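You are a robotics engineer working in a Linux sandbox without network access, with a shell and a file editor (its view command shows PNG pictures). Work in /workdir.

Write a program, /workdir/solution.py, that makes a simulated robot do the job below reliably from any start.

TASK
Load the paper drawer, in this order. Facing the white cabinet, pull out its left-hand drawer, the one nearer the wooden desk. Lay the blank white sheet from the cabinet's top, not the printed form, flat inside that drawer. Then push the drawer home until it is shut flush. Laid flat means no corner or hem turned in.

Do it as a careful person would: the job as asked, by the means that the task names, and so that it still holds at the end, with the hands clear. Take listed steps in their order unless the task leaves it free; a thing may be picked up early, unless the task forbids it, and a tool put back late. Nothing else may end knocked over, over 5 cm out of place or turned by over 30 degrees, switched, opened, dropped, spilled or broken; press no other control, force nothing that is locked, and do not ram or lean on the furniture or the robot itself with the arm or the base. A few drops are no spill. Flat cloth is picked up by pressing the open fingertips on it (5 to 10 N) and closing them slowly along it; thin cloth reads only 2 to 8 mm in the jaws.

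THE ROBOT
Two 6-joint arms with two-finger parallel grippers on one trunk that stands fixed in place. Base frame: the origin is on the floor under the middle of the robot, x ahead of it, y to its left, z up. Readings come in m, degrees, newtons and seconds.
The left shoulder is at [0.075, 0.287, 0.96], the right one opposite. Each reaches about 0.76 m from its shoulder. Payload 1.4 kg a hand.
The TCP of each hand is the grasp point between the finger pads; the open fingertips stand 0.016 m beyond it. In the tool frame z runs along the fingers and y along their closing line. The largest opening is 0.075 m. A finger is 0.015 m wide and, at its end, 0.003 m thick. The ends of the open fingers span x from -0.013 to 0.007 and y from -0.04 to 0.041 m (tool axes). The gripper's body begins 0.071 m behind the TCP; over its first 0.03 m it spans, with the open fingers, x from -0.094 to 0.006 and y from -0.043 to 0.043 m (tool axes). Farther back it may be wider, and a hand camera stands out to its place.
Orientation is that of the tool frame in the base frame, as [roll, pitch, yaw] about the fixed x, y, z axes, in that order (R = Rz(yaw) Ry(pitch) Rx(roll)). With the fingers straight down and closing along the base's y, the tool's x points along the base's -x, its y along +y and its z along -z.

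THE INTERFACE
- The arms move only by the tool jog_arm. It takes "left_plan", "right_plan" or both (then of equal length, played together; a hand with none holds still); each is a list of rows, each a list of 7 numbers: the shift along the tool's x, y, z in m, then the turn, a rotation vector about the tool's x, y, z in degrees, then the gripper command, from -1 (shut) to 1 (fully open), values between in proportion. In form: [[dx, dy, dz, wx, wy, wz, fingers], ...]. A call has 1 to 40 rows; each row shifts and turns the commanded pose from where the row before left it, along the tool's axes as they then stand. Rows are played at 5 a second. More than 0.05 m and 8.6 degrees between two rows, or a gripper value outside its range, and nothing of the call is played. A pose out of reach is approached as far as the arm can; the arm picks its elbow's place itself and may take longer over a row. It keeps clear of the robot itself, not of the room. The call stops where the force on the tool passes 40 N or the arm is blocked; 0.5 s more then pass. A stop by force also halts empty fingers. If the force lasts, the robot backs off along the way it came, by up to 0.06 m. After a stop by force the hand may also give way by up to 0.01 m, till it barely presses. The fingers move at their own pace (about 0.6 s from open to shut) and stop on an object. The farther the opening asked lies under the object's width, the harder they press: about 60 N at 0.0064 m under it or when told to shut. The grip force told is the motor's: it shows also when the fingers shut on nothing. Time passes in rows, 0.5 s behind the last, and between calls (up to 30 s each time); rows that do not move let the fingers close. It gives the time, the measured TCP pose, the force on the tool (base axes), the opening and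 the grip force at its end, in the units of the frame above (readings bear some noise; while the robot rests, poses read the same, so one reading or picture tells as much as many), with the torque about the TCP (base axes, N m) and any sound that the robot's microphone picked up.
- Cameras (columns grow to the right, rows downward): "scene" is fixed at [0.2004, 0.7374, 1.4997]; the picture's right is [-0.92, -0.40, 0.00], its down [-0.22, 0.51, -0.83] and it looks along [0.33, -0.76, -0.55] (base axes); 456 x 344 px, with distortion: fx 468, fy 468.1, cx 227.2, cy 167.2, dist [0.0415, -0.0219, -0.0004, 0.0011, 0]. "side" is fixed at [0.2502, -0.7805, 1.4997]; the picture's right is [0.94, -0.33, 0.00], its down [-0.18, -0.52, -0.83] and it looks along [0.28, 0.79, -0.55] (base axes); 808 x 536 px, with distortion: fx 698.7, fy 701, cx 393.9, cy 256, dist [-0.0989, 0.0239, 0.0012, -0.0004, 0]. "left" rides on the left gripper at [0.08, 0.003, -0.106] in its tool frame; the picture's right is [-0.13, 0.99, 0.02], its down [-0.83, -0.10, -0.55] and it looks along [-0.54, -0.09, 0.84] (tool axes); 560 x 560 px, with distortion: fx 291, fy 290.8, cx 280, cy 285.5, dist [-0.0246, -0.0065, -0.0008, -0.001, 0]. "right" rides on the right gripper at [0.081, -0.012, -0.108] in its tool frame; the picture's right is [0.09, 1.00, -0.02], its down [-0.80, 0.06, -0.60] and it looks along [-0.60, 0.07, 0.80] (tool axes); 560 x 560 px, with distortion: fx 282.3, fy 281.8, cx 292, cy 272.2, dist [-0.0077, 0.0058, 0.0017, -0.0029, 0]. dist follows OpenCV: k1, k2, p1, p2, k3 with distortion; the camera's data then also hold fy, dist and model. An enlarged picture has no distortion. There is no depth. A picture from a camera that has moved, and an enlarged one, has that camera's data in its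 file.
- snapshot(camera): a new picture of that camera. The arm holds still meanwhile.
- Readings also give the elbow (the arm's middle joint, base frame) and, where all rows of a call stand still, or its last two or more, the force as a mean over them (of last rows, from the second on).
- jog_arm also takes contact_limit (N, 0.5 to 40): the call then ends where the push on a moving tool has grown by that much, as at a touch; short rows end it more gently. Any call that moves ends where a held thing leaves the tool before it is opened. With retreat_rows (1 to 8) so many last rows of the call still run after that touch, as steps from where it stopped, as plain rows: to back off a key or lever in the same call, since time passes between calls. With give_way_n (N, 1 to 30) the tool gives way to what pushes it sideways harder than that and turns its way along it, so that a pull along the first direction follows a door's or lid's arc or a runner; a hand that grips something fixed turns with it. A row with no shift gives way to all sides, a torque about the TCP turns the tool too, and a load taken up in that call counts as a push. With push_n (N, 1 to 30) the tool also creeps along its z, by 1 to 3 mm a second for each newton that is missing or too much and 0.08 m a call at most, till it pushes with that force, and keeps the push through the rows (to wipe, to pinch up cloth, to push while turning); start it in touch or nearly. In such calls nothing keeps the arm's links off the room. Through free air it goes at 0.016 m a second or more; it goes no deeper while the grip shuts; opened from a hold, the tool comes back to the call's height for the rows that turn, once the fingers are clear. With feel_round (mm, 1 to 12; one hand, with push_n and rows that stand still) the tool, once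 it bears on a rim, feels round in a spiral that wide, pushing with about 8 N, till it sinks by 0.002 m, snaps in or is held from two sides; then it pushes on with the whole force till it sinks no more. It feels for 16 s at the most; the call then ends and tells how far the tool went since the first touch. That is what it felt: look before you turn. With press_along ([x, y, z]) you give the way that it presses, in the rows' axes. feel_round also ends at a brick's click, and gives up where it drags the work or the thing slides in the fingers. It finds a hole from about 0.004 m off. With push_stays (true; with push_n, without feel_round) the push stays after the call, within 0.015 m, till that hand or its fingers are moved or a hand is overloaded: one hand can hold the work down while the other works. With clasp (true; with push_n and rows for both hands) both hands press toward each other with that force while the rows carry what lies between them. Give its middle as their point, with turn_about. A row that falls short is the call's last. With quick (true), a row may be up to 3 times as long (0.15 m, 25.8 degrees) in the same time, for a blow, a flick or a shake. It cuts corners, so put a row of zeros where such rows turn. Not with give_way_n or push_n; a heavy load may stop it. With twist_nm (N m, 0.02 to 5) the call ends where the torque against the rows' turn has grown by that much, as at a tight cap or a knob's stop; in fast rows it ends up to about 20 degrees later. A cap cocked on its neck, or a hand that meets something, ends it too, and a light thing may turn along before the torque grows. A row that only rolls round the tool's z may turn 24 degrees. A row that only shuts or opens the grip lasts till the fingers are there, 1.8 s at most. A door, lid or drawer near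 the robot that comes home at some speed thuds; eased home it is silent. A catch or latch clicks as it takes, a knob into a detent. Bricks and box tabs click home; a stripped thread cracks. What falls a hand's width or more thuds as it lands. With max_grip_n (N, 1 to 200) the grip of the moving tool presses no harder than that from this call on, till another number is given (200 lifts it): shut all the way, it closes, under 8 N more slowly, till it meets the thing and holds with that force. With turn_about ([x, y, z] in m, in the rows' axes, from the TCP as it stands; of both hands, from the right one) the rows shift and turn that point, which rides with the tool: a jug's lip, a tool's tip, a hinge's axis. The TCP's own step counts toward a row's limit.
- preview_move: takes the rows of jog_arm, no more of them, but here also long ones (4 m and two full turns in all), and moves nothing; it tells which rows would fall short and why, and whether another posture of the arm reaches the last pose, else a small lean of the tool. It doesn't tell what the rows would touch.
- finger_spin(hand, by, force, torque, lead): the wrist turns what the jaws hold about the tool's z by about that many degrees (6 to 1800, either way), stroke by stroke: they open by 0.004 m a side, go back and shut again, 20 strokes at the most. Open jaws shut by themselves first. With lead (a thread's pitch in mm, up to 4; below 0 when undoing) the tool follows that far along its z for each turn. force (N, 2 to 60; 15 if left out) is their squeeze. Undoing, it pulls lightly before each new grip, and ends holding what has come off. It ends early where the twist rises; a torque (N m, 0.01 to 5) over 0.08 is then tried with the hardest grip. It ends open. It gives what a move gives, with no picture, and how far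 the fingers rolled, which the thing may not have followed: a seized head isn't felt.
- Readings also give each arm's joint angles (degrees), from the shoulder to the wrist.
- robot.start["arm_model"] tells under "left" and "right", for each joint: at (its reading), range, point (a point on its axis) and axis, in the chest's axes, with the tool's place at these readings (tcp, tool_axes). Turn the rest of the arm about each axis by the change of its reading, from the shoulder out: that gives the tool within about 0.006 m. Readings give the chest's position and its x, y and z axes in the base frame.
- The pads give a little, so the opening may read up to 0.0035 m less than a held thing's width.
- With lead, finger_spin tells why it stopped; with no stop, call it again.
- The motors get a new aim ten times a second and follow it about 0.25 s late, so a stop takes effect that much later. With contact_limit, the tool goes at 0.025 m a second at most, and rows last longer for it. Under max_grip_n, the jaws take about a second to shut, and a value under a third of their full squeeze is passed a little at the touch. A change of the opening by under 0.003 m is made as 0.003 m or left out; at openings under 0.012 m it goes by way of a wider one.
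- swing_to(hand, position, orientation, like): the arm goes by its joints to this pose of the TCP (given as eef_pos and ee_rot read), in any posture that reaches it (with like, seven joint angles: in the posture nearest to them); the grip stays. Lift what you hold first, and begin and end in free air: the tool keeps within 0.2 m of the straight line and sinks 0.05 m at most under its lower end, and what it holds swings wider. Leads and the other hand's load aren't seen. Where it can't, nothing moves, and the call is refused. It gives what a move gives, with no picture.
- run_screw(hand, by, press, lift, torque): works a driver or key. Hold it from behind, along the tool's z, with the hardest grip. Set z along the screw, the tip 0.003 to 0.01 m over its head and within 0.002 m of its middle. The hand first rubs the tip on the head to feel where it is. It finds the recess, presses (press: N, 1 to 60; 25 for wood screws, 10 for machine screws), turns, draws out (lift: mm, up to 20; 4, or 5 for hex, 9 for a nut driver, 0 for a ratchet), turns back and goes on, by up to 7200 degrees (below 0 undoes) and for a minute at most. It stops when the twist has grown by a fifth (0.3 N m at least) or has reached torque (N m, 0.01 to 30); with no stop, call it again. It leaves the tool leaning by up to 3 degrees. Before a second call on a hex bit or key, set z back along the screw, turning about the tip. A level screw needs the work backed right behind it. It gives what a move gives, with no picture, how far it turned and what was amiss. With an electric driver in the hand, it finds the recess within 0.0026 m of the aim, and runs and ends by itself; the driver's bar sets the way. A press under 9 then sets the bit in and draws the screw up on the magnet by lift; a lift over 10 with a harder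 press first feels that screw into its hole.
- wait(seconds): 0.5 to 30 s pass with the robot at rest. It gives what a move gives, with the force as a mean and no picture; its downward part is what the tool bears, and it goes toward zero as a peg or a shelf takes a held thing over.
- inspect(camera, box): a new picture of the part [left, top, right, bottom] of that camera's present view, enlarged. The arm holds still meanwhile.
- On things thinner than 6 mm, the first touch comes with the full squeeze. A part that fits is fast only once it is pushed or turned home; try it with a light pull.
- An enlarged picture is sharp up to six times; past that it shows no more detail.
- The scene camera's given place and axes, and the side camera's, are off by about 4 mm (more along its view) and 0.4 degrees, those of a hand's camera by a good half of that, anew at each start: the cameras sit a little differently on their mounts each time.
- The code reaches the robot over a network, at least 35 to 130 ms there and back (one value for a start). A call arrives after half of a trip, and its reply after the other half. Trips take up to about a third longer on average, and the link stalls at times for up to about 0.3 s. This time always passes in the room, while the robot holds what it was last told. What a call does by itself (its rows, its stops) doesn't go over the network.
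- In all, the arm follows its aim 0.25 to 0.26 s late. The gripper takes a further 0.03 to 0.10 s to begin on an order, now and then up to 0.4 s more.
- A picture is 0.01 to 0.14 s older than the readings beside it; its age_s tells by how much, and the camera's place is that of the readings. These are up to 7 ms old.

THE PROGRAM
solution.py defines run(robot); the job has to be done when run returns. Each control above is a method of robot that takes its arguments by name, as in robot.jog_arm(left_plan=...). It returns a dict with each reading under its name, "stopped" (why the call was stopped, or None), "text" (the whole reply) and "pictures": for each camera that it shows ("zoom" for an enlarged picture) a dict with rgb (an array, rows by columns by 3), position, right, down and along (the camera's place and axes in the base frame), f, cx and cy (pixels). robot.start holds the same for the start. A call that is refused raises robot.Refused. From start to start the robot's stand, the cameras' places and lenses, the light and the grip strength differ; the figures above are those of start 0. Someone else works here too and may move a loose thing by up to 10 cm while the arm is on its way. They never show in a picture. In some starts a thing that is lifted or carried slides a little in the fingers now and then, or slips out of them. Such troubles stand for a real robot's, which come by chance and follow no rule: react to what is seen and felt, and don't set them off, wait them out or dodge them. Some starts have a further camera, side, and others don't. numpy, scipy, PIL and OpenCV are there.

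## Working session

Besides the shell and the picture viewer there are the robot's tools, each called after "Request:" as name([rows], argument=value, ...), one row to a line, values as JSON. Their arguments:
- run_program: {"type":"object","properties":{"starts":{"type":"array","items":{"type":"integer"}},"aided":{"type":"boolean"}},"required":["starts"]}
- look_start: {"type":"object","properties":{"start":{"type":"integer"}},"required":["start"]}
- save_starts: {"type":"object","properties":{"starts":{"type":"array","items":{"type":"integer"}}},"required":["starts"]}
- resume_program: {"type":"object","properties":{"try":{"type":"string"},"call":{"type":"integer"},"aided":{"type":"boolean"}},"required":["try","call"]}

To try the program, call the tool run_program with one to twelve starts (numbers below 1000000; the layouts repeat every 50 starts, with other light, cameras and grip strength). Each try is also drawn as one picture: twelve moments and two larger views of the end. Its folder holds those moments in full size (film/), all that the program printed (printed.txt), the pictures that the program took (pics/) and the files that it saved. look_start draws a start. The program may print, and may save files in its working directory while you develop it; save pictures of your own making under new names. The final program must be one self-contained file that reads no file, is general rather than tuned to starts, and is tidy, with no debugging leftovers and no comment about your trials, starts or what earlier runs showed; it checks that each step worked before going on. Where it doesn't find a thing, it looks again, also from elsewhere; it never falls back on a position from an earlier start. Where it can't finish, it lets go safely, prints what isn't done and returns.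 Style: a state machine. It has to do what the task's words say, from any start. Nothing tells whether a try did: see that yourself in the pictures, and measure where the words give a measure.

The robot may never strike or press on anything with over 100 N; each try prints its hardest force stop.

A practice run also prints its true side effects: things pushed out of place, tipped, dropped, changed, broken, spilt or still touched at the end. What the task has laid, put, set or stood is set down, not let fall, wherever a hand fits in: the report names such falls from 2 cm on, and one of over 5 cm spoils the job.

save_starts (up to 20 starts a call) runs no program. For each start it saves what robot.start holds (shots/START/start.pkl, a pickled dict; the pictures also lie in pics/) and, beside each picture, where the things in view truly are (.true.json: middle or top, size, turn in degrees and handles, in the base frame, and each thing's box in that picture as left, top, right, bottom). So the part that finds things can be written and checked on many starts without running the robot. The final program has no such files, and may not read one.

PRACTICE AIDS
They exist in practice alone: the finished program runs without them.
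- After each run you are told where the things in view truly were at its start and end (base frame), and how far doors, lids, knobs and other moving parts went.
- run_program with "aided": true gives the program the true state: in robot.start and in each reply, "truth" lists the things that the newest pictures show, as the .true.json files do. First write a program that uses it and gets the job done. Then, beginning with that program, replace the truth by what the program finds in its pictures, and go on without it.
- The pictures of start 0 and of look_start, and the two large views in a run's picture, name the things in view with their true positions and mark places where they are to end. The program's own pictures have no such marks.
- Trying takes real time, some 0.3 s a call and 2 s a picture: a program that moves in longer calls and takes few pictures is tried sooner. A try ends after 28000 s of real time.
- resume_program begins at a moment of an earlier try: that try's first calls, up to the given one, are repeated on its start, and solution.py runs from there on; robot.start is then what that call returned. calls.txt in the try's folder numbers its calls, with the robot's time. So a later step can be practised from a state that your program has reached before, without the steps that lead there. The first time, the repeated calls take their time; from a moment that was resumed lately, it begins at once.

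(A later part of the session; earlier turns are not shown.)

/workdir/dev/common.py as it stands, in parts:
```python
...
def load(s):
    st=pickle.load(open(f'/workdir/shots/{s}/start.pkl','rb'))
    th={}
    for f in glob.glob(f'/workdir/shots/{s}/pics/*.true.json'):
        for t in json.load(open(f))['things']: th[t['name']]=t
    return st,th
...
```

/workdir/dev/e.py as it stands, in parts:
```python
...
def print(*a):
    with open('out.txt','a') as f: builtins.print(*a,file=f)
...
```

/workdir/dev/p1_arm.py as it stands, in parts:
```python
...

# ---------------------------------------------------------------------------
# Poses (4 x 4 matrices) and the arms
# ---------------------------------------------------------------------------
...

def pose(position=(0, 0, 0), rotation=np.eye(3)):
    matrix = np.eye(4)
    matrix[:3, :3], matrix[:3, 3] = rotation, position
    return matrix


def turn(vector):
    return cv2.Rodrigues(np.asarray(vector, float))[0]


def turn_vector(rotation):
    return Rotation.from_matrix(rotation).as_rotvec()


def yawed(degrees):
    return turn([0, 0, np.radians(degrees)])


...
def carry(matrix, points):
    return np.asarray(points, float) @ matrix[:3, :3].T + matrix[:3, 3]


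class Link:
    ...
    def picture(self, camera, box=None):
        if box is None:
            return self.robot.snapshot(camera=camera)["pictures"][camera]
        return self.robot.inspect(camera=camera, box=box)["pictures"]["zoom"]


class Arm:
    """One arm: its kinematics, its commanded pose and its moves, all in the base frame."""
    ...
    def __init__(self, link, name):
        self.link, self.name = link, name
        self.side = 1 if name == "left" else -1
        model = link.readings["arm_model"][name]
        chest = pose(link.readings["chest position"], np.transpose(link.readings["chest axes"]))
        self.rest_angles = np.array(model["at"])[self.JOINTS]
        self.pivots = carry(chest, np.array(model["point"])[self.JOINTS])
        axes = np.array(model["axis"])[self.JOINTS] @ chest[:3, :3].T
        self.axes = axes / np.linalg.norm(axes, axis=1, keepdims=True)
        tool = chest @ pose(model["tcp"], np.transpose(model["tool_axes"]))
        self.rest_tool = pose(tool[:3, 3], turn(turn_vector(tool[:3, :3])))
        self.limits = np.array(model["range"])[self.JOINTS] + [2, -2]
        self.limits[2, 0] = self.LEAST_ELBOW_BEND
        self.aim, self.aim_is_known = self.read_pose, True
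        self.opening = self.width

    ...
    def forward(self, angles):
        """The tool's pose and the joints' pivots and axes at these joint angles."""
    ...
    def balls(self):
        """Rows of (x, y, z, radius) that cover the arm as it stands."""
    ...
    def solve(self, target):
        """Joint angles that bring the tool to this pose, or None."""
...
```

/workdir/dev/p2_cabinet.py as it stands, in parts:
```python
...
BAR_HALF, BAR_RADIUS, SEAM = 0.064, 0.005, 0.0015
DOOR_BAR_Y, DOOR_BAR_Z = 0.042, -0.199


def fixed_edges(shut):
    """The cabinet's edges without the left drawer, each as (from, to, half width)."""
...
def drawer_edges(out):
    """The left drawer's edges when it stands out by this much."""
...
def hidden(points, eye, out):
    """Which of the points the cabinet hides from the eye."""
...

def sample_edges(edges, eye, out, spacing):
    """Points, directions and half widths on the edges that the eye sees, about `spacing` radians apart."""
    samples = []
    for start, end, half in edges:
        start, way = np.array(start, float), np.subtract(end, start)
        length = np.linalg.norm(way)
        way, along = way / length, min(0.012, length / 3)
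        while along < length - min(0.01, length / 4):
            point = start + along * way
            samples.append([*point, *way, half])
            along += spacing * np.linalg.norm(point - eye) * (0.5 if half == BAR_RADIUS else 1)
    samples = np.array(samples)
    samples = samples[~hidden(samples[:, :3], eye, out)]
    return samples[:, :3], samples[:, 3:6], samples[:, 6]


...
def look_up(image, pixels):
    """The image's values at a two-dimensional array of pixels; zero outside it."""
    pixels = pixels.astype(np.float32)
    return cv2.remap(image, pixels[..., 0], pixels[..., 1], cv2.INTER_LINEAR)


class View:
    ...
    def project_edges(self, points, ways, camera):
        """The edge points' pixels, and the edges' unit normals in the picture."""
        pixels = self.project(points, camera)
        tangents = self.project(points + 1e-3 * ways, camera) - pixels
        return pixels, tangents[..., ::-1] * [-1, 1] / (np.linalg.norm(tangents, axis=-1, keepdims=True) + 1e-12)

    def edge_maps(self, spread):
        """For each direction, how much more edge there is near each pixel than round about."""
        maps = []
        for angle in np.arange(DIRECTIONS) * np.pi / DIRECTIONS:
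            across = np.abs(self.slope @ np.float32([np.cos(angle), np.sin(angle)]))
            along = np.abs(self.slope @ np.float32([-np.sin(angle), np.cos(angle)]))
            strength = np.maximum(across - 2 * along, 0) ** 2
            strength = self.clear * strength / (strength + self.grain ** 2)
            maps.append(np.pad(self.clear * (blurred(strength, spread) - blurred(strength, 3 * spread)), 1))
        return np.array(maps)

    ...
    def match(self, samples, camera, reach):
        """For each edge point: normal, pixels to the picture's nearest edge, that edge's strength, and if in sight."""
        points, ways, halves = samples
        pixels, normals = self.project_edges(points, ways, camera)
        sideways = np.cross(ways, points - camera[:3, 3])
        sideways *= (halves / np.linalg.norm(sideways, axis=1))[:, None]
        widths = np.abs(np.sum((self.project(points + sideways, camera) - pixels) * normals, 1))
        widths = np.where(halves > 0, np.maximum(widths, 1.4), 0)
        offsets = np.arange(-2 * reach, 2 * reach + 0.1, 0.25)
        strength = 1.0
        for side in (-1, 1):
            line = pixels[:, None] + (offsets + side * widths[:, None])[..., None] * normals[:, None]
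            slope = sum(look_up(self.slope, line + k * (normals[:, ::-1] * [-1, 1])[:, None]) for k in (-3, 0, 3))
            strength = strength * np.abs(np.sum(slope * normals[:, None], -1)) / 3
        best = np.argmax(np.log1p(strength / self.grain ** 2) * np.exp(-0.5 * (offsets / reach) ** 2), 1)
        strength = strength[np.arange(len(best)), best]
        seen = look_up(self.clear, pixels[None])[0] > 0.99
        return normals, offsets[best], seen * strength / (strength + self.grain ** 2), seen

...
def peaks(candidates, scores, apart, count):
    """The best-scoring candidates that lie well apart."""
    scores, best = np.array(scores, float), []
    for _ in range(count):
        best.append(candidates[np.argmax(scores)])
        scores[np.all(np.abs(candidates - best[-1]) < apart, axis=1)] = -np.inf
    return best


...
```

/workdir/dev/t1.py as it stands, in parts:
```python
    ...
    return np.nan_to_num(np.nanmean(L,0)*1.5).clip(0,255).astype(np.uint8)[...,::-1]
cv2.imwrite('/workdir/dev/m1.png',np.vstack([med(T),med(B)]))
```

```bash
cd /workdir/dev; python3 - <<'E'
from common import *
import collections
S=collections.defaultdict(list)
for d in sorted(glob.glob('/workdir/shots/*')):
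    s=int(d.split('/')[-1]);st,th=load(s)
    for n,t in th.items():
        if 'size' in t:S[n].append(t['size'])
for n,v in S.items(): print(n,len(v),np.min(v,0),np.max(v,0))
st,th=load(0)
print(json.dumps(th,indent=0).replace('\n',' ')[:3000])
print(st['arm_model']['left'])
E
cat /workdir/runs/014_start7/out.txt | cut -c1-170
```

```text
{ "left cabinet drawer": { "name": "left cabinet drawer", "centre": [ 0.75, 0.007, 0.724 ], "handles": [ [ 0.551, -0.014, 0.745 ] ], "moves": "slides", "axis": [ -0.99, -0.11, 0.0 ], "now": 0.0, "shut_open": [ 0.0, 0.33 ], "box": [ 165, 305, 388, 398 ] }, "blank sheet": { "name": "blank sheet", "centre": [ 0.716, 0.008, 0.858 ], "corners": [ [ 0.845, -0.121, 0.857 ], [ 0.795, 0.172, 0.857 ], [ 0.588, 0.136, 0.861 ], [ 0.638, -0.156, 0.861 ] ], "top_z": 0.861, "own_corners": [ [ 0.638, -0.156, 0.861 ], [ 0.845, -0.121, 0.857 ], [ 0.795, 0.172, 0.857 ], [ 0.588, 0.136, 0.861 ] ], "lies_open": 1.0, "box": [ 223, 406, 361, 480 ] } }
{'at': [41.13, 11.31, 0.0, 83.5, 84.91, 90.33, 40.93], 'range': [[-148.0, 173.0], [-88.0, 118.0], [0.0, 0.0], [2.0, 175.0], [-88.0, 88.0], [2.0, 178.0], [-118.0, 118.0]], 'point': [[0.06, 0.3, -0.0409], [0.075, 0.2868, 0.0], [0.075, 0.2868, 0.0], [0.114, 0.2528, 0.2589], [0.3017, 0.0889, 0.2981], [0.3318, 0.0626, 0.2243], [0.3023, 0.0887, 0.1888]], 'axis': [[0.0, 0.0, -1.0], [0.6578, 0.7532, 0.0], [0.0, 0.0, 0.0], [0.6578, 0.7532, 0.0], [0.6578, 0.7532, 0.0], [0.7532, -0.6578, 0.005], [-0.0075, -0.001, 1.0]], 'slides': [False, False, False, False, False, False, False], 'tcp': [0.2593, 0.089, 0.0575], 'tool_axes': [[-1.0, 0.0036, -0.0075], [0.0036, 1.0, 0.001], [0.0075, 0.001, -1.0]]}
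2.2 r [-0.204 -0.272  0.411] tilt 32 q [11. -4. 67. 85. 90. -0.] F [-2.  0. -5.] 0.0749  
4.2 l [-0.145  0.212  0.409] tilt 32 q [12. -4. 68. 85. 90. -0.] F [-1.  0. -3.] 0.0749  
6.6 r [-0.252 -0.365  0.329] tilt 30 q [-10. -20. 100.  70.  90.  -0.] F [2. 1. 3.] 0.0749  
10.4 l [-0.089 -0.     0.174] tilt 40 q [ 51.  26.  95.  34. 122. -39.] F [-0. -1.  1.] 0.0322  
12.9 l [-0.031 -0.002  0.042] tilt 40 q [ 45.  46.  96.  10. 120. -46.] F [-2.  2.  1.] 0.0322  
14.9 l [-0.    -0.    -0.005] tilt 40 q [ 42.  56.  90.   5. 119. -49.] F [-4.  2.  2.] 0.0322  
16.7 l [ 0.004 -0.001 -0.001] tilt 42 q [ 42.  56.  90.   4. 120. -48.] F [-2.  2.  3.] 0.008  
18.2 l [-0.001 -0.005 -0.001] tilt 41 q [ 42.  55.  91.   3. 118. -48.] F [ 17.  -9. -10.] 0.008  
20.3 l [-0.088 -0.006 -0.004] tilt 32 q [ 49.  48. 100.  12. 115. -38.] F [ 9. -4. -7.] 0.008  
22.4 l [-0.17  -0.006 -0.006] tilt 27 q [ 57.  43. 108.  16. 113. -28.] F [ 7. -6. -8.] 0.008  
24.6 l [-0.248 -0.007 -0.007] tilt 21 q [ 66.  40. 113.  20. 109. -18.] F [ 5. -4. -7.] 0.008  
25.7 l [-0.259 -0.007 -0.008] tilt 20 q [ 67.  40. 113.  21. 109. -16.] F [ 7. -3. -7.] 0.008  
lag 0.01986515365260777 3.8915404387068024 S 0.26795127819780645
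26.9 l [-0.256 -0.006 -0.008] tilt 20 q [ 67.  40. 113.  21. 109. -16.] F [-2.  6.  0.] 0.008  
28.5 l [-0.257 -0.007 -0.008] tilt 20 q [ 67.  40. 113.  21. 109. -16.] F [-0.  2.  0.] 0.028  
31.4 l [-0.256 -0.006  0.177] tilt 20 q [ 67.  20.  95.  59. 109. -16.] F [ 1. -4. -1.] 0.028  
33.0 l [-0.13   0.029  0.262] tilt 25 q [ 49.  20.  77.  68. 110. -36.] F [-2.  5. -4.] 0.028  
pulled 0.26101445666844497 0.2533
36.7 l [-0.059  0.114  0.374] tilt 30 q [21. 22. 45. 84. 90. -0.] F [ 0. -0.  0.] 0.028  
  sheet [[0.072, -0.151, 0.116], [0.281, -0.138, 0.112], [0.263, 0.159, 0.112], [0.053, 0.146, 0.116]] 1.0 drawer 0.2533
40.9 l [0.117 0.009 0.209] tilt 58 q [ 28.  34.  90.  -2.  95. -86.] F [-4.  3.  2.] 0.0  
  sheet [[0.072, -0.151, 0.116], [0.281, -0.138, 0.112], [0.263, 0.159, 0.112], [0.053, 0.146, 0.116]] 1.0 drawer 0.2533
43.8 l [0.138 0.001 0.137] tilt 61 q [ 27.  46.  91. -18.  94. -87.] F [-0. -0.  6.] 0.0  
46.6 l [ 0.061 -0.001  0.137] tilt 63 q [ 33.  36. 112. -30. 101. -84.] F [ 3. -2.  3.] 0.0  
48.7 l [0.041 0.009 0.182] tilt 54 q [ 34.  26. 108.  -7. 100. -83.] F [ 0. -0. -3.] 0.0  
52.3 l [-0.067  0.09   0.365] tilt 28 q [25. 23. 45. 83. 90. -0.] F [ 2. -2. -1.] 0.0  
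  sheet [[-0.01, -0.144, 0.115], [0.2, -0.137, 0.112], [0.188, 0.16, 0.112], [-0.021, 0.153, 0.113]] 1.0 drawer 0.2533
56.8 l [-0.069  0.001  0.185] tilt 72 q [ 55.  28. 116. -17. 148. -57.] F [ 1. -2.  0.] 0.0455  
60.1 l [-0.001  0.005  0.113] tilt 78 q [ 47.  49. 111. -50. 144. -72.] F [-3.  2.  2.] 0.0455  
62.0 l [-0.001  0.004  0.114] tilt 79 q [ 47.  49. 111. -50. 144. -73.] F [-1.  1.  1.] 0.0014  
  sheet [[-0.011, -0.143, 0.087], [0.184, -0.135, 0.112], [0.168, 0.161, 0.125], [-0.024, 0.147, 0.086]] 0.91 drawer 0.2533
67.1 l [-0.171  0.004  0.145] tilt 55 q [ 66.  23. 115.  20. 142. -28.] F [ 1.  0. -3.] 0.0014  
  sheet [[-0.212, -0.117, 0.093], [-0.066, -0.085, -0.055], [-0.059, 0.146, -0.03], [-0.223, 0.14, 0.101]] 0.64 drawer 0.2533
73.3 l [-0.116 -0.    -0.035] tilt 17 q [ 47.  52.  95.  22. 104. -37.] F [-4.  4.  3.] 0.0014  
  sheet [[-0.129, -0.139, -0.03], [0.073, -0.13, -0.059], [0.056, 0.167, -0.059], [-0.144, 0.152, -0.016]] 0.94 drawer 0.2533
75.2 l [-0.115 -0.001 -0.034] tilt 17 q [ 47.  52.  94.  23. 103. -37.] F [-2.  3.  2.] 0.0203  
77.0 l [-0.149 -0.001 -0.037] tilt 4 q [ 47.  54.  90.  34.  93. -36.] F [-1.  0.  0.] 0.0203  
80.1 l [-0.147  0.001  0.153] tilt 19 q [ 52.  29.  88.  53. 106. -33.] F [ 4. -6. -0.] 0.0203  
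81.7 l [-0.132  0.028  0.252] tilt 24 q [ 49.  21.  78.  67. 110. -36.] F [-1. -0. -3.] 0.0203  
  sheet [[-0.154, -0.138, -0.05], [0.054, -0.118, -0.059], [0.026, 0.177, -0.059], [-0.183, 0.157, -0.05]] 1.0 drawer 0.2533
83.9 l [-0.261  0.001  0.163] tilt 24 q [ 70.  19. 101.  54. 114. -15.] F [ 1. -4.  0.] 0.0  
85.7 l [-0.258 -0.003  0.068] tilt 25 q [ 69.  28. 112.  33. 114. -15.] F [-2.  2.  2.] 0.0  
90.5 l [-0.024  0.008  0.043] tilt 68 q [ 45.  50. 125. -60. 122. -77.] F [-8.  3.  3.] 0.0  
93.2 l [0.008 0.006 0.049] tilt 69 q [ 41.  52. 120. -58. 118. -78.] F [-9.  5.  6.] 0.0  ['heard: click']
95.0 l [0.009 0.002 0.044] tilt 68 q [ 41.  53. 119. -56. 118. -79.] F [-18.   6.   9.] 0.0  
96.8 l [ 0.011 -0.004  0.035] tilt 66 q [ 41.  53. 117. -53. 117. -79.] F [-27.   8.  12.] 0.0  
98.6 l [-0.054  0.008  0.05 ] tilt 69 q [ 49.  48. 130. -63. 125. -75.] F [ 4. -3. -6.] 0.0  
102.5 l [-0.089  0.003  0.162] tilt 39 q [ 51.  28.  96.  33. 123. -40.] F [ 1. -1. -1.] 0.0  
  sheet [[0.099, -0.138, -0.05], [0.308, -0.118, -0.059], [0.279, 0.178, -0.059], [0.071, 0.157, -0.05]] 1.0 drawer -0.0
```

```bash
cd /workdir/dev; cp p2_cabinet.py old_p2.py; python3 - <<'E'
s=open('p2_cabinet.py').read()
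head=s[:s.index('# ---------------------------------------------------------------------------\n# Pictures, and fitting')]
head=head.replace('''DOOR_BAR_Y, DOOR_BAR_Z = 0.042, -0.199
''','''DOOR_BAR_Y, DOOR_BAR_Z = 0.042, -0.199
BAR_HEIGHT, TRAVEL = 0.744, 0.33
''')
head=head[:head.index('def sample_edges')]+'''def sample_edges(eye, out, spacing):
    """Points on the edges that the eye sees, about `spacing` radians apart.

    With them come the edges' directions, their half widths, and how they shift as the drawer opens.
    """
    samples = []
    for edges, shift in ((fixed_edges(out < 0.01), 0), (drawer_edges(out), -1)):
        for start, end, half in edges:
            start, way = np.array(start, float), np.subtract(end, start)
            length = np.linalg.norm(way)
            way, along = way / length, min(0.012, length / 3)
            while along < length - min(0.01, length / 4):
                point = start + along * way
                samples.append([*point, *way, half, shift, 0, 0])
                along += spacing * np.linalg.norm(point - eye) * (0.5 if half == BAR_RADIUS else 1)
    samples = np.array(samples)
    samples = samples[~hidden(samples[:, :3], eye, out)]
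    return samples[:, :3], samples[:, 3:6], samples[:, 6], samples[:, 7:]

'''
open('p2_cabinet.py','w').write(head)
E
cat > p3_view.py <<'E'

# ---------------------------------------------------------------------------
# Pictures, and fitting the cabinet's edges to them
# ---------------------------------------------------------------------------

DIRECTIONS = 12
GOOD_FIT = 0.5              # share of the edges that a picture has to confirm


def blurred(image, sigma):
    return cv2.GaussianBlur(image, (0, 0), sigma)


def look_up(image, pixels):
    """The image's values at a two-dimensional array of pixels; zero outside it."""
    pixels = pixels.astype(np.float32)
    return cv2.remap(image, pixels[..., 0], pixels[..., 1], cv2.INTER_LINEAR)


def nudged(matrix, change):
    return matrix @ pose(change[:3], turn(change[3:6]))


def peaks(candidates, scores, apart, count):
    """The best-scoring candidates that lie well apart."""
    scores, best = np.array(scores, float), []
    while len(best) < count and np.isfinite(scores.max()):
        best.append(candidates[np.argmax(scores)])
        scores[np.all(np.abs(candidates - best[-1]) < apart, axis=1)] = -np.inf
    return best


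class View:
    """A picture, with its camera's pose as told (base frame) and as fitted (cabinet frame)."""

    def __init__(self, name, picture, arms):
        self.name, self.arm = name, arms.get(name)
        self.angles = self.arm.angles if self.arm else None
        self.focal = np.array([picture["f"], picture.get("fy", picture["f"])])
        self.centre = np.array([picture["cx"], picture["cy"]])
        self.distortion = picture.get("dist", np.zeros(5))
        axes = np.column_stack([picture["right"], picture["down"], picture["along"]])
        self.told = pose(picture["position"], turn(turn_vector(axes)))
        self.camera, self.support = None, 0.0
        self.colour = np.log(picture["rgb"].astype(np.float32) + 10)
        self.size = np.array(self.colour.shape[1::-1])
        self.clear = self.robot_mask(np.vstack([arm.balls() for arm in arms.values()]))
        grey = blurred(self.colour.mean(2), 1.0)
        self.slope = np.dstack([cv2.Sobel(grey, -1, 1, 0), cv2.Sobel(grey, -1, 0, 1)]) / 8
        self.grain = max(0.008, 2.5 * float(np.median(np.linalg.norm(self.slope, axis=2))))

    def robot_mask(self, balls):
        clear = np.ones(self.colour.shape[:2], np.float32)
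        for centre, radius in zip(carry(np.linalg.inv(self.told), balls[:, :3]), balls[:, 3]):
            if centre[2] > 1.2 * radius and np.abs(centre[:2]).max() < 1.4 * centre[2]:
                pixel = self.project(centre, np.eye(4)).astype(int)
                cv2.circle(clear, tuple(pixel.tolist()), int(self.focal[0] * radius / centre[2]) + 2, 0, -1)
        return clear

    def project(self, points, camera=None):
        camera = self.camera if camera is None else camera
        local = (points - camera[:3, 3]) @ camera[:3, :3]
        depth = np.maximum(local[..., 2], 1e-6)
        x, y = (local[..., 0] / depth).clip(-1.6, 1.6), (local[..., 1] / depth).clip(-1.6, 1.6)
        k1, k2, p1, p2, k3 = self.distortion
        r2 = x * x + y * y
        inside = np.minimum(r2, np.sum((0.6 * self.size / self.focal) ** 2))
        radial = 1 + inside * (k1 + inside * (k2 + inside * k3))
        return np.stack([x * radial + 2 * p1 * x * y + p2 * (r2 + 2 * x * x),
                         y * radial + 2 * p2 * x * y + p1 * (r2 + 2 * y * y)], -1) * self.focal + self.centre

    def project_edges(self, points, ways, camera):
        """The edge points' pixels, and the edges' unit normals in the picture."""
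        pixels = self.project(points, camera)
        tangents = self.project(points + 1e-3 * ways, camera) - pixels
        return pixels, tangents[..., ::-1] * [-1, 1] / (np.linalg.norm(tangents, axis=-1, keepdims=True) + 1e-12)

    def edge_maps(self, spread):
        """For each direction, how much more edge there is near each pixel than round about."""
        maps = []
        for angle in np.arange(DIRECTIONS) * np.pi / DIRECTIONS:
            across = np.abs(self.slope @ np.float32([np.cos(angle), np.sin(angle)]))
            along = np.abs(self.slope @ np.float32([-np.sin(angle), np.cos(angle)]))
            strength = np.maximum(across - 2 * along, 0) ** 2
            strength = self.clear * strength / (strength + self.grain ** 2)
            maps.append(np.pad(self.clear * (blurred(strength, spread) - blurred(strength, 3 * spread)), 1))
        return np.array(maps)

    def edge_score(self, maps, points, ways, camera):
        pixels, normals = self.project_edges(points, ways, camera)
        bins = np.rint(np.arctan2(normals[..., 1], normals[..., 0]) * DIRECTIONS / np.pi).astype(int) % DIRECTIONS
        pixels = np.clip(np.rint(pixels) + 1, 0, self.size + 1).astype(int)
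        return maps[bins, pixels[..., 1], pixels[..., 0]].sum(-1)

    def match(self, points, ways, halves, camera, reach):
        """For each edge point: normal, pixels to the picture's nearest edge, that edge's strength, and if in sight."""
        pixels, normals = self.project_edges(points, ways, camera)
        sideways = np.cross(ways, points - camera[:3, 3])
        sideways *= (halves / np.linalg.norm(sideways, axis=1))[:, None]
        widths = np.abs(np.sum((self.project(points + sideways, camera) - pixels) * normals, 1))
        widths = np.where(halves > 0, np.maximum(widths, 1.4), 0)
        offsets = np.arange(-2 * reach, 2 * reach + 0.1, 0.25)
        strength = 1.0
        for side in (-1, 1):
            line = pixels[:, None] + (offsets + side * widths[:, None])[..., None] * normals[:, None]
            slope = sum(look_up(self.slope, line + k * (normals[:, ::-1] * [-1, 1])[:, None]) for k in (-3, 0, 3))
            strength = strength * np.abs(np.sum(slope * normals[:, None], -1)) / 3
        best = np.argmax(np.log1p(strength / self.grain ** 2) * np.exp(-0.5 * (offsets / reach) ** 2), 1)
        strength = strength[np.arange(len(best)), best]
        seen = look_up(self.clear, pixels[None])[0] > 0.99
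        return normals, offsets[best], seen * strength / (strength + self.grain ** 2), seen

    def refine(self, samples, start, prior, change):
        """Change the camera's pose and the drawer's opening till the edges fit.

        Returns the fit's merit, the share of edges found, the change and its covariance.
        """
        points, ways, halves, shifts = samples

        def pixels(trial):
            return self.project(points + trial[6] * shifts, nudged(start, trial))

        for reach in (8, 6, 4, 4, 3, 2, 2, 2):
            normals, offsets, strength, seen = self.match(points + change[6] * shifts, ways, halves,
                                                          nudged(start, change), reach)
            jacobian = np.column_stack([np.sum((pixels(change + nudge) - pixels(change)) * normals, 1) / 1e-4
                                        for nudge in 1e-4 * np.eye(7)])
            step = np.zeros(7)
            for _ in range(4):
                weights = EDGE_WEIGHT * strength / (1 + (2 * (offsets - jacobian @ step) / reach) ** 2)
                information = jacobian.T @ (weights[:, None] * jacobian) + prior
                step = np.linalg.solve(information, jacobian.T @ (weights * offsets) - prior @ change)
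            change = change + step
        found = np.sum(strength * np.exp(-0.5 * ((offsets - jacobian @ step) / 1.2) ** 2))
        return found - change @ prior @ change, found / max(seen.sum(), 40), change, np.linalg.inv(information)

    def fit(self, start, out, covariance):
        """The best fit near the expected camera pose and opening, whose covariance is given."""
        samples = sample_edges(start[:3, 3], out, 7 / self.focal[0])
        changes = np.random.default_rng(0).normal(0, 1.3, (2500, 7)) @ np.linalg.cholesky(covariance).T
        points, ways, _, shifts = (values[::2] for values in samples)
        rotations = start[:3, :3] @ Rotation.from_rotvec(changes[:, 3:6]).as_matrix()
        rays = points + changes[:, 6, None, None] * shifts - carry(start, changes[:, None, :3])
        scores = self.edge_score(self.edge_maps(4), rays @ rotations, ways @ rotations, np.eye(4))
        seeds = [np.zeros(7)] + peaks(changes, scores, [0.02] * 3 + [0.03] * 3 + [0.01], 5)
        return max((self.refine(samples, start, np.linalg.inv(covariance), seed) for seed in seeds),
                   key=lambda fit: fit[0])[1:]


EDGE_WEIGHT = 0.05


class Estimate:
    """A Kalman filter for the cabinet's place, the drawer's opening, and the errors of joints and camera mounts."""

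    DOUBTS = {"cabinet": [0.015, 0.015, 0.008, 0.04], "drawer": [0.003],
              "scene": [0.004, 0.004, 0.008] + [0.007] * 3, "side": [0.004, 0.004, 0.008] + [0.007] * 3,
              "left": [0.002, 0.002, 0.003] + [0.004] * 3, "right": [0.002, 0.002, 0.003] + [0.004] * 3,
              "left joints": [0.01] * 3 + [0.05] * 3 + [0.02] * 3 + [0.1] * 3, "right joints": [0.01] * 3 + [0.05] * 3+ [0.02] * 3 + [0.1] * 3}
    HAND_JITTER = np.array([0.001] * 3 + [0.005] * 3 + [0.0003])
    FIXED_JITTER = np.array([0.001] * 3 + [0.001] * 3 + [0.0003])

    def __init__(self, place):
        ends = np.cumsum([len(doubts) for doubts in self.DOUBTS.values()])
        self.part = {name: slice(end - len(doubts), end) for (name, doubts), end in zip(self.DOUBTS.items(), ends)}
        self.covariance = np.diag(np.concatenate(list(self.DOUBTS.values())) ** 2)
        self.state = np.zeros(ends[-1])
        self.state[self.part["cabinet"]] = place

    @property
    def out(self):
        return float(self.state[self.part["drawer"]][0])

    def expect_out(self, out, doubt):
        """The drawer has been moved to about this opening."""
        part = self.part["drawer"]
        self.covariance[part], self.covariance[:, part] = 0, 0
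        self.state[part], self.covariance[part, part] = out, doubt ** 2

    def to_cabinet(self, arm=None, angles=None, state=None):
        """From the base frame to the cabinet's; with an arm, from where its hand is read to where it truly is."""
        state = self.state if state is None else state
        place = state[self.part["cabinet"]]
        matrix = np.linalg.inv(pose(place[:3], turn([0, 0, place[3]])))
        if arm is None:
            return matrix
        tool, pivots, axes = arm.forward(angles)
        offsets, sag = np.split(state[self.part[arm.name + " joints"]], 2)
        levers = -np.cross(axes, tool[:3, 3] - pivots)[:, 2]
        return matrix @ arm.forward(angles + np.degrees(offsets + sag * levers))[0] @ np.linalg.inv(tool)

    def camera(self, view, state=None):
        state = self.state if state is None else state
        return nudged(self.to_cabinet(view.arm, view.angles, state) @ view.told, state[self.part[view.name]])

    def absorb(self, view):
        """Fit the cabinet's edges to the view and, if they do fit, learn from it."""
        start = self.camera(view)
        columns = []
        for nudge in 1e-5 * np.eye(len(self.state)):
            change = np.linalg.inv(start) @ self.camera(view, self.state + nudge)
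            columns.append(np.r_[change[:3, 3], turn_vector(change[:3, :3]), nudge[self.part["drawer"]]] / 1e-5)
        jacobian = np.transpose(columns)
        before = jacobian @ self.covariance @ jacobian.T
        before += np.diag((self.HAND_JITTER if view.arm else self.FIXED_JITTER) ** 2)
        view.support, change, after = view.fit(start, max(self.out, 0), before)
        view.camera = start
        view.change, view.before = change, before
        if view.support > GOOD_FIT:
            gain = self.covariance @ jacobian.T @ np.linalg.inv(before)
            self.state = self.state + gain @ change
            self.covariance = self.covariance - gain @ (before - after) @ gain.T
            view.camera = nudged(start, change)
        return view.support > GOOD_FIT


def guess_places(views):
    """The cabinet's likeliest places (x, y, z, yaw), by a coarse search of the room before the robot."""
    maps = [view.edge_maps(0.014 * view.focal[0]) for view in views]
    places = np.mgrid[0.38:0.78:0.016, -0.3:0.3:0.016, BAR_HEIGHT:BAR_HEIGHT:1j].reshape(3, -1).T
    candidates, scores = [], []
    for yaw in np.arange(-60, 60.1, 2.5):
        rotation, score = yawed(yaw), 0
        for view, edge_map in zip(views, maps):
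            points, ways, _, _ = sample_edges((view.told[:3, 3] - places.mean(0)) @ rotation, 0, 0.04)
            score += view.focal[0] * view.edge_score(edge_map, points @ rotation.T + places[:, None],
                                                     ways @ rotation.T, view.told)
        candidates.append(np.column_stack([places, np.full(len(places), np.radians(yaw))]))
        scores.append(score)
    return peaks(np.vstack(candidates), np.concatenate(scores), [0.03, 0.03, 1, 0.1], 5)

E
cat > vis.py <<'E'
import pickle,glob,time,sys,os
from common import load,cabT
for f in('p1_arm.py','p2_cabinet.py','p3_view.py','p4_sheet.py'):
    if os.path.exists('/workdir/dev/'+f): exec(open('/workdir/dev/'+f).read())
np.set_printoptions(precision=3,suppress=True,linewidth=200)
class FakeLink:
    def __init__(s,r): s.readings=r
def arms(r): return {n:Arm(FakeLink(r),n) for n in('left','right')}
def mkview(c,pic,r):
    v=View(c,pic,arms(r));v.rgb=pic['rgb'];return v
def draw(v,out,cam=None,w=480,txt=''):
    cam=v.camera if cam is None else cam
    im=(v.rgb*min(3,200/np.percentile(v.rgb,97))).clip(0,255).astype(np.uint8)[...,::-1].copy();im[v.clear<1,0]=90
    k=w/im.shape[1];im=cv2.resize(im,None,fx=k,fy=k)
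    S=sample_edges(cam[:3,3],out,7/v.focal[0]);n,o,s,seen=v.match(*S[:3],cam,2)
    for p,oo,ss,se in zip(v.project(S[0],cam),o,s,seen):
        if se: cv2.circle(im,tuple((((p+.5)*k-.5)*16).astype(int).tolist()),16,(0,255,0) if abs(oo)<1.3 and ss>.4 else (0,0,255),-1,cv2.LINE_AA,4)
    cv2.putText(im,txt,(3,14),0,0.5,(0,255,255),1)
    return im
def tile(ims,cols,out='/workdir/dev/m1.png'):
    H=max(i.shape[0] for i in ims);W=max(i.shape[1] for i in ims)
    ims=[np.pad(i,((0,H-i.shape[0]),(0,W-i.shape[1]),(0,0))) for i in ims]
    while len(ims)%cols: ims.append(np.zeros_like(ims[0]))
    cv2.imwrite(out,np.vstack([np.hstack(ims[i:i+cols]) for i in range(0,len(ims),cols)]))
def place_of(C): return np.r_[C[:3,3],np.arctan2(C[1,0],C[0,0])]
E
cat > t6.py <<'E'
from vis import *
for d in sorted(glob.glob('/workdir/runs/01[34]_*')):
    if d[-10:] in('013_start6','013_start9'): continue
    C,log=pickle.load(open(f'{d}/log.pkl','rb'))
    print(d);E=Estimate(place_of(C));E.covariance[:4,:4]*=1e-3;last=0
    for lab,c,pic,r,T in log:
        if lab in('start','hang','low','pinch','grip','sheetz','overz') or c not in('left','right'): continue
        out=T['left cabinet drawer']['now']
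        if abs(out-last)>.005: E.expect_out(out+(0.005 if out>.1 else 0),0.008)
        last=out
        v=mkview(c,pic,r);t=time.time();E.absorb(v)
        if c=='left' and len(sys.argv)>1:print('  %-7s'%lab,c[0],'%.2f'%v.support,(v.change[:3]*1000).round(0),np.degrees(v.change[3:6]).round(1),'chi %.0f'%(v.change@np.linalg.solve(v.before,v.change)),'out %.1f'%((E.out-out)*1000))
    x=E.state[E.part['left joints']];print(' off',np.degrees(x[:6]).round(1),'sag',x[6:],'mount',E.state[E.part['left']])
E
python3 t6.py 1
```

```text
/workdir/runs/013_start1
  survey  l 0.89 [-8.  3.  1.] [-3.1  1.7 -3.8] chi 4 out 0.6
  high    l 0.84 [-13.   2.   0.] [ 0.4 -0.1 -0.1] chi 12 out 1.1
  near    l 0.88 [-2.  3. -3.] [ 0.2 -0.   0.1] chi 5 out 0.8
  drawer  l 0.80 [-3.  1. -2.] [-0.1 -0.3 -0.3] chi 19 out -25.1
  sheet   l 0.86 [ 1.  0. -1.] [-0.2  0.   0.2] chi 1 out -24.9
  hover   l 0.73 [-2.  2. -0.] [-0.3 -0.5 -0.5] chi 3 out -24.8
  over    l 0.50 [-0. -0. -1.] [0.1 0.1 0.2] chi 1 out -24.9
  front   l 0.37 [ 0. -0.  0.] [-0.   0.2  0.2] chi 1 out -24.9
  laid    l 0.85 [-2.  0. -1.] [-0.2 -0.4 -0.3] chi 5 out -25.1
  shut    l 0.91 [-0. -0.  0.] [0.3 0.1 0.1] chi 3 out 9.2
 off [ 0.6 -0.7  0.2 -2.2 -0.3  4.7] sag [-0.     0.013  0.011 -0.034  0.011  0.049] mount [-0.005  0.003 -0.005 -0.005 -0.002  0.001]
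/workdir/runs/013_start17
  survey  l 0.81 [-10.   1.  -7.] [ 0.4  3.6 -4.3] chi 5 out -0.7
  high    l 0.80 [-5.  0. -2.] [0.6 0.1 0.2] chi 4 out -1.1
  near    l 0.80 [-1.  0. -1.] [ 0. -0.  0.] chi 1 out -0.8
  drawer  l 0.86 [-1.  0. -0.] [-0.1  0.   0. ] chi 1 out -0.8
  sheet   l 0.75 [ 0. -0. -1.] [0.1 0.1 0.2] chi 1 out -0.4
  hover   l 0.85 [-0.  1. -0.] [-0.2 -0.2 -0.2] chi 1 out -0.4
  over    l 0.53 [-0. -0. -0.] [-0. -0.  0.] chi 0 out -0.4
  front   l 0.36 [ 0. -0.  0.] [-0.   0.2  0.1] chi 0 out -0.4
  laid    l 0.87 [-1. -0.  0.] [-0.  -0.1 -0. ] chi 0 out -0.4
 off [-0.1 -0.4  0.2  0.5  0.8  5.7] sag [-0.     0.001  0.005 -0.006 -0.036  0.022] mount [-0.002  0.001 -0.004 -0.002 -0.     0.   ]
/workdir/runs/014_start13
  survey  l 0.78 [-1. -1. -4.] [ 1.2 -0.9  0. ] chi 0 out -0.5
  high    l 0.80 [-0. -2. -0.] [ 0.6 -0.2  0.2] chi 2 out -0.7
  near    l 0.79 [-0.  0. -0.] [ 0.  -0.1  0.1] chi 1 out 0.1
  drawer  l 0.83 [-0.  0. -0.] [-0.1  0.1 -0. ] chi 1 out -1.0
  sheet   l 0.77 [ 0. -0. -0.] [0.  0.1 0.2] chi 0 out -0.7
  hover   l 0.93 [-0. -1.  0.] [ 0.1 -0.1 -0. ] chi 1 out -0.8
  over    l 0.63 [ 0. -0. -0.] [0.  0.1 0.2] chi 0 out -0.7
  front   l 0.38 [-0.  0. -0.] [ 0.  -0.   0.2] chi 0 out -0.7
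  laid    l 0.83 [-0.  0.  0.] [-0.  -0.1 -0. ] chi 0 out -0.8
  shut    l 0.83 [-0. -1.  0.] [ 0.2 -0.1  0. ] chi 2 out 8.0
 off [-0.1 -0.1 -0.   1.3 -0.4 -0.8] sag [ 0.     0.01   0.003 -0.017 -0.039 -0.01 ] mount [-0.002 -0.    -0.    -0.001 -0.001  0.   ]
/workdir/runs/014_start2
  survey  l 0.64 [-4. -0. -2.] [ 0.7  2.1 -1.5] chi 1 out 0.1
  high    l 0.70 [ 0.  1. -2.] [ 0.3 -0.   0.1] chi 1 out -0.6
  near    l 0.68 [-1.  3. -1.] [ 0.  -0.3  0. ] chi 3 out -0.3
  drawer  l 0.82 [-0.  0. -0.] [0.  0.1 0. ] chi 1 out -1.7
  sheet   l 0.74 [ 0. -0.  0.] [-0.   0.1  0.1] chi 0 out -1.5
  hover   l 0.84 [-2. -1.  1.] [-0.  -0.5 -0.3] chi 1 out -1.6
  over    l 0.62 [ 0. -0.  0.] [0.  0.1 0.1] chi 0 out -1.5
  front   l 0.39 [ 0. -0.  0.] [-0.  -0.1 -0. ] chi 0 out -1.5
  laid    l 0.84 [-0.  0. -0.] [ 0.  -0.1 -0. ] chi 0 out -1.7
  shut    l 0.75 [ 0. -0.  0.] [ 0.1 -0.1 -0.1] chi 1 out 8.5
 off [ 0.1 -0.1 -0.1  1.1  1.2  2.4] sag [ 0.     0.005  0.005  0.02  -0.012 -0.013] mount [-0.     0.002 -0.    -0.002 -0.002 -0.002]
/workdir/runs/014_start31
  survey  l 0.86 [ 1.  1. -1.] [-1.6 -1.2 -0. ] chi 1 out 0.0
  high    l 0.82 [-7. -0. -0.] [ 0.7 -0.3  0. ] chi 6 out -0.0
  near    l 0.85 [-1.  2. -2.] [ 0.2 -0.2  0.1] chi 3 out 0.4
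  drawer  l 0.83 [-2.  1. -1.] [-0.2 -0.1 -0.2] chi 14 out -22.1
  sheet   l 0.88 [0. 0. 0.] [-0.2  0.1  0.3] chi 1 out -22.1
  hover   l 0.84 [ 0.  1. -1.] [-0.  -0.1 -0. ] chi 1 out -22.0
  over    l 0.71 [ 0. -0. -0.] [-0.1  0.1  0.2] chi 0 out -22.2
  front   l 0.37 [ 0. -0. -0.] [0.  0.1 0.1] chi 0 out -22.2
  laid    l 0.85 [-1.  0. -0.] [-0.2 -0.2 -0.2] chi 2 out -22.4
  shut    l 0.86 [-0. -0.  0.] [ 0.3 -0.1  0. ] chi 3 out 9.5
 off [ 0.2 -0.5  0.4 -0.9 -0.4 -0.6] sag [-0.     0.008  0.011 -0.025 -0.028  0.012] mount [-0.004  0.002 -0.003 -0.004 -0.003 -0.   ]
/workdir/runs/014_start32
  survey  l 0.93 [-1.  1. -1.] [-0.6  0.7 -0.5] chi 0 out -0.5
  high    l 0.82 [-5.  3. -1.] [ 0.2 -0.2 -0.2] chi 2 out -0.6
  near    l 0.84 [-1.  1.  1.] [ 0.2 -0.5 -0.3] chi 3 out -0.2
  drawer  l 0.87 [-1.  0. -1.] [-0.2  0.1  0.1] chi 1 out 2.0
  over    l 0.71 [-0. -1. -1.] [ 0.1 -0.   0.1] chi 0 out 1.8
  front   l 0.38 [ 1. -0.  0.] [0.  0.3 0.2] chi 1 out 1.8
  laid    l 0.88 [-0.  0. -0.] [-0.1  0.1  0.1] chi 0 out 1.7
 off [ 0.2 -0.4  0.1 -0.6  0.5  1.1] sag [ 0.     0.005  0.002  0.042 -0.016 -0.006] mount [-0.002  0.001 -0.003 -0.    -0.     0.001]
/workdir/runs/014_start44
  survey  l 0.84 [-3.  0.  2.] [ 2.1 -0.2 -1. ] chi 2 out 1.0
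  high    l 0.84 [ 3. -7.  1.] [ 0.8 -0.9  0.2] chi 8 out 1.8
  near    l 0.87 [ 2.  1. -0.] [ 0.  -0.2  0.2] chi 2 out 2.0
  drawer  l 0.90 [-1.  1.  0.] [-0.  -0.2 -0.1] chi 2 out -1.2
  sheet   l 0.86 [0. 0. 1.] [-0.1  0.2  0.1] chi 1 out -1.3
  hover   l 0.88 [-2. -1.  1.] [-0.1 -0.4 -0.3] chi 1 out -1.4
  over    l 0.71 [-0. -0.  0.] [0.  0.2 0.1] chi 0 out -1.5
  front   l 0.39 [-0.  0.  0.] [-0.1 -0.   0.1] chi 0 out -1.5
  laid    l 0.87 [-1.  0.  0.] [ 0.  -0.2 -0.1] chi 1 out -1.5
 off [-0.8  0.4  0.   1.5 -0.7 -0.1] sag [-0.     0.018  0.012  0.002 -0.063 -0.053] mount [-0.     0.001  0.005 -0.001 -0.003 -0.002]
/workdir/runs/014_start6
  survey  l 0.77 [-2. -0. -3.] [ 2.1 -0.3 -1.1] chi 1 out 0.4
  high    l 0.77 [ 5. -4.  0.] [ 0.4 -0.6 -0.1] chi 3 out 0.2
  near    l 0.79 [0. 2. 0.] [ 0.2 -0.3 -0.1] chi 2 out 1.1
  drawer  l 0.82 [ 0.  0. -0.] [ 0.1 -0.1 -0. ] chi 0 out 0.9
  sheet   l 0.74 [0. 1. 1.] [-0.2  0.1  0.1] chi 1 out 1.2
  hover   l 0.81 [-2. -1.  1.] [-0.1 -0.5 -0.4] chi 2 out 0.9
  over    l 0.64 [0. 0. 1.] [-0.   0.1  0. ] chi 1 out 0.8
  front   l 0.36 [-0. -0. -0.] [ 0.  -0.1 -0.1] chi 0 out 0.8
  laid    l 0.81 [ 0.  0. -0.] [ 0.1 -0.1 -0. ] chi 0 out 0.8
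 off [-0.6  0.2 -0.3  2.2 -0.9 -0.2] sag [-0.     0.012  0.002  0.033 -0.034 -0.038] mount [ 0.001  0.001  0.003 -0.001 -0.003 -0.003]
/workdir/runs/014_start7
  survey  l 0.89 [-2. -0. -3.] [ 2.6 -0.4 -1.2] chi 2 out -0.7
  high    l 0.85 [ 6. -5.  1.] [ 0.6 -0.3  0. ] chi 6 out -0.7
  near    l 0.86 [1. 0. 1.] [ 0.  -0.1  0.1] chi 1 out -1.5
  drawer  l 0.92 [0. 0. 0.] [0.1 0.  0. ] chi 1 out -0.3
  sheet   l 0.88 [ 0. -0.  0.] [-0.   0.   0.1] chi 0 out -1.0
  hover   l 0.87 [-1. -2.  1.] [-0.  -0.2 -0.1] chi 1 out -1.1
  over    l 0.75 [ 0. -0.  0.] [0.1 0.1 0.1] chi 0 out -1.3
  front   l 0.41 [-0. -0. -0.] [ 0.  -0.1  0. ] chi 0 out -1.3
  laid    l 0.92 [-0. -0.  0.] [ 0.1 -0.1 -0. ] chi 0 out -1.3
  shut    l 0.88 [ 1. -0.  0.] [ 0.1 -0.1 -0.1] chi 2 out 8.4
 off [-0.9  0.4 -0.3  2.2 -1.6 -0.4] sag [ 0.     0.015  0.001  0.008 -0.064 -0.031] mount [ 0.001 -0.001  0.004  0.001 -0.    -0.001]
/workdir/runs/014_start9
  survey  l 0.92 [3. 1. 2.] [-1.2 -1.4  1.1] chi 1 out -0.0
  high    l 0.75 [-7.  1.  1.] [ 0.1 -0.4 -0.8] chi 3 out -0.4
  near    l 0.82 [-1. -0.  0.] [ 0.2 -0.2 -0.2] chi 1 out -0.2
  drawer  l 0.91 [-1.  1. -0.] [-0.2 -0.1 -0.1] chi 1 out 0.2
  over    l 0.74 [-0. -0.  0.] [-0.1  0.   0.2] chi 0 out 0.7
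  front   l 0.38 [ 0. -0. -0.] [0.1 0.1 0.2] chi 1 out 0.7
  laid    l 0.92 [-0.  0. -0.] [-0.1 -0.1 -0. ] chi 0 out 0.7
 off [ 0.1 -0.2 -0.1 -1.   0.  -1.4] sag [-0.     0.01   0.003  0.05  -0.009  0.017] mount [-0.003  0.001 -0.    -0.002 -0.002  0.   ]
```

```bash
cd /workdir/dev; cat > t7.py <<'E'
from vis import *
def lines(v,out,box,k):
    x0,y0,x1,y1=box
    im=(v.rgb*min(3,220/np.percentile(v.rgb,97))).clip(0,255).astype(np.uint8)[y0:y1,x0:x1,::-1].copy();im=cv2.resize(im,None,fx=k,fy=k,interpolation=cv2.INTER_CUBIC)
    P,W,H,_=sample_edges(v.camera[:3,3],out,7/v.focal[0])
    s=np.cross(W,P-v.camera[:3,3]);s*=(H/np.linalg.norm(s,axis=1))[:,None]
    for p in v.project(np.vstack([P+s,P-s])): cv2.circle(im,tuple((((p-[x0,y0]+.5)*k-.5)*16).astype(int).tolist()),20,(0,0,255),-1,cv2.LINE_AA,4)
    return im
ims=[]
for d in sys.argv[1:]:
    C,log=pickle.load(open(f'/workdir/runs/{d}/log.pkl','rb'))
    E=Estimate(place_of(C));E.covariance[:4,:4]*=1e-3
    for lab,c,pic,r,T in log:
        if lab in('start','hang','low','pinch','grip','sheetz','overz') or c not in('left','right'): continue
        out=T['left cabinet drawer']['now'];E.expect_out(out,0.0001)
        v=mkview(c,pic,r);E.absorb(v)
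        if lab=='shut': ims.append(lines(v,out,(170,20,390,240),3))
        if lab=='near': ims.append(lines(v,out,(200,20,420,240),3))
        if lab=='drawer': ims.append(lines(v,out,(0,20,220,240),3))
tile(ims,3)
E
python3 t7.py 014_start31 014_start7
```

```text
(no output)
```

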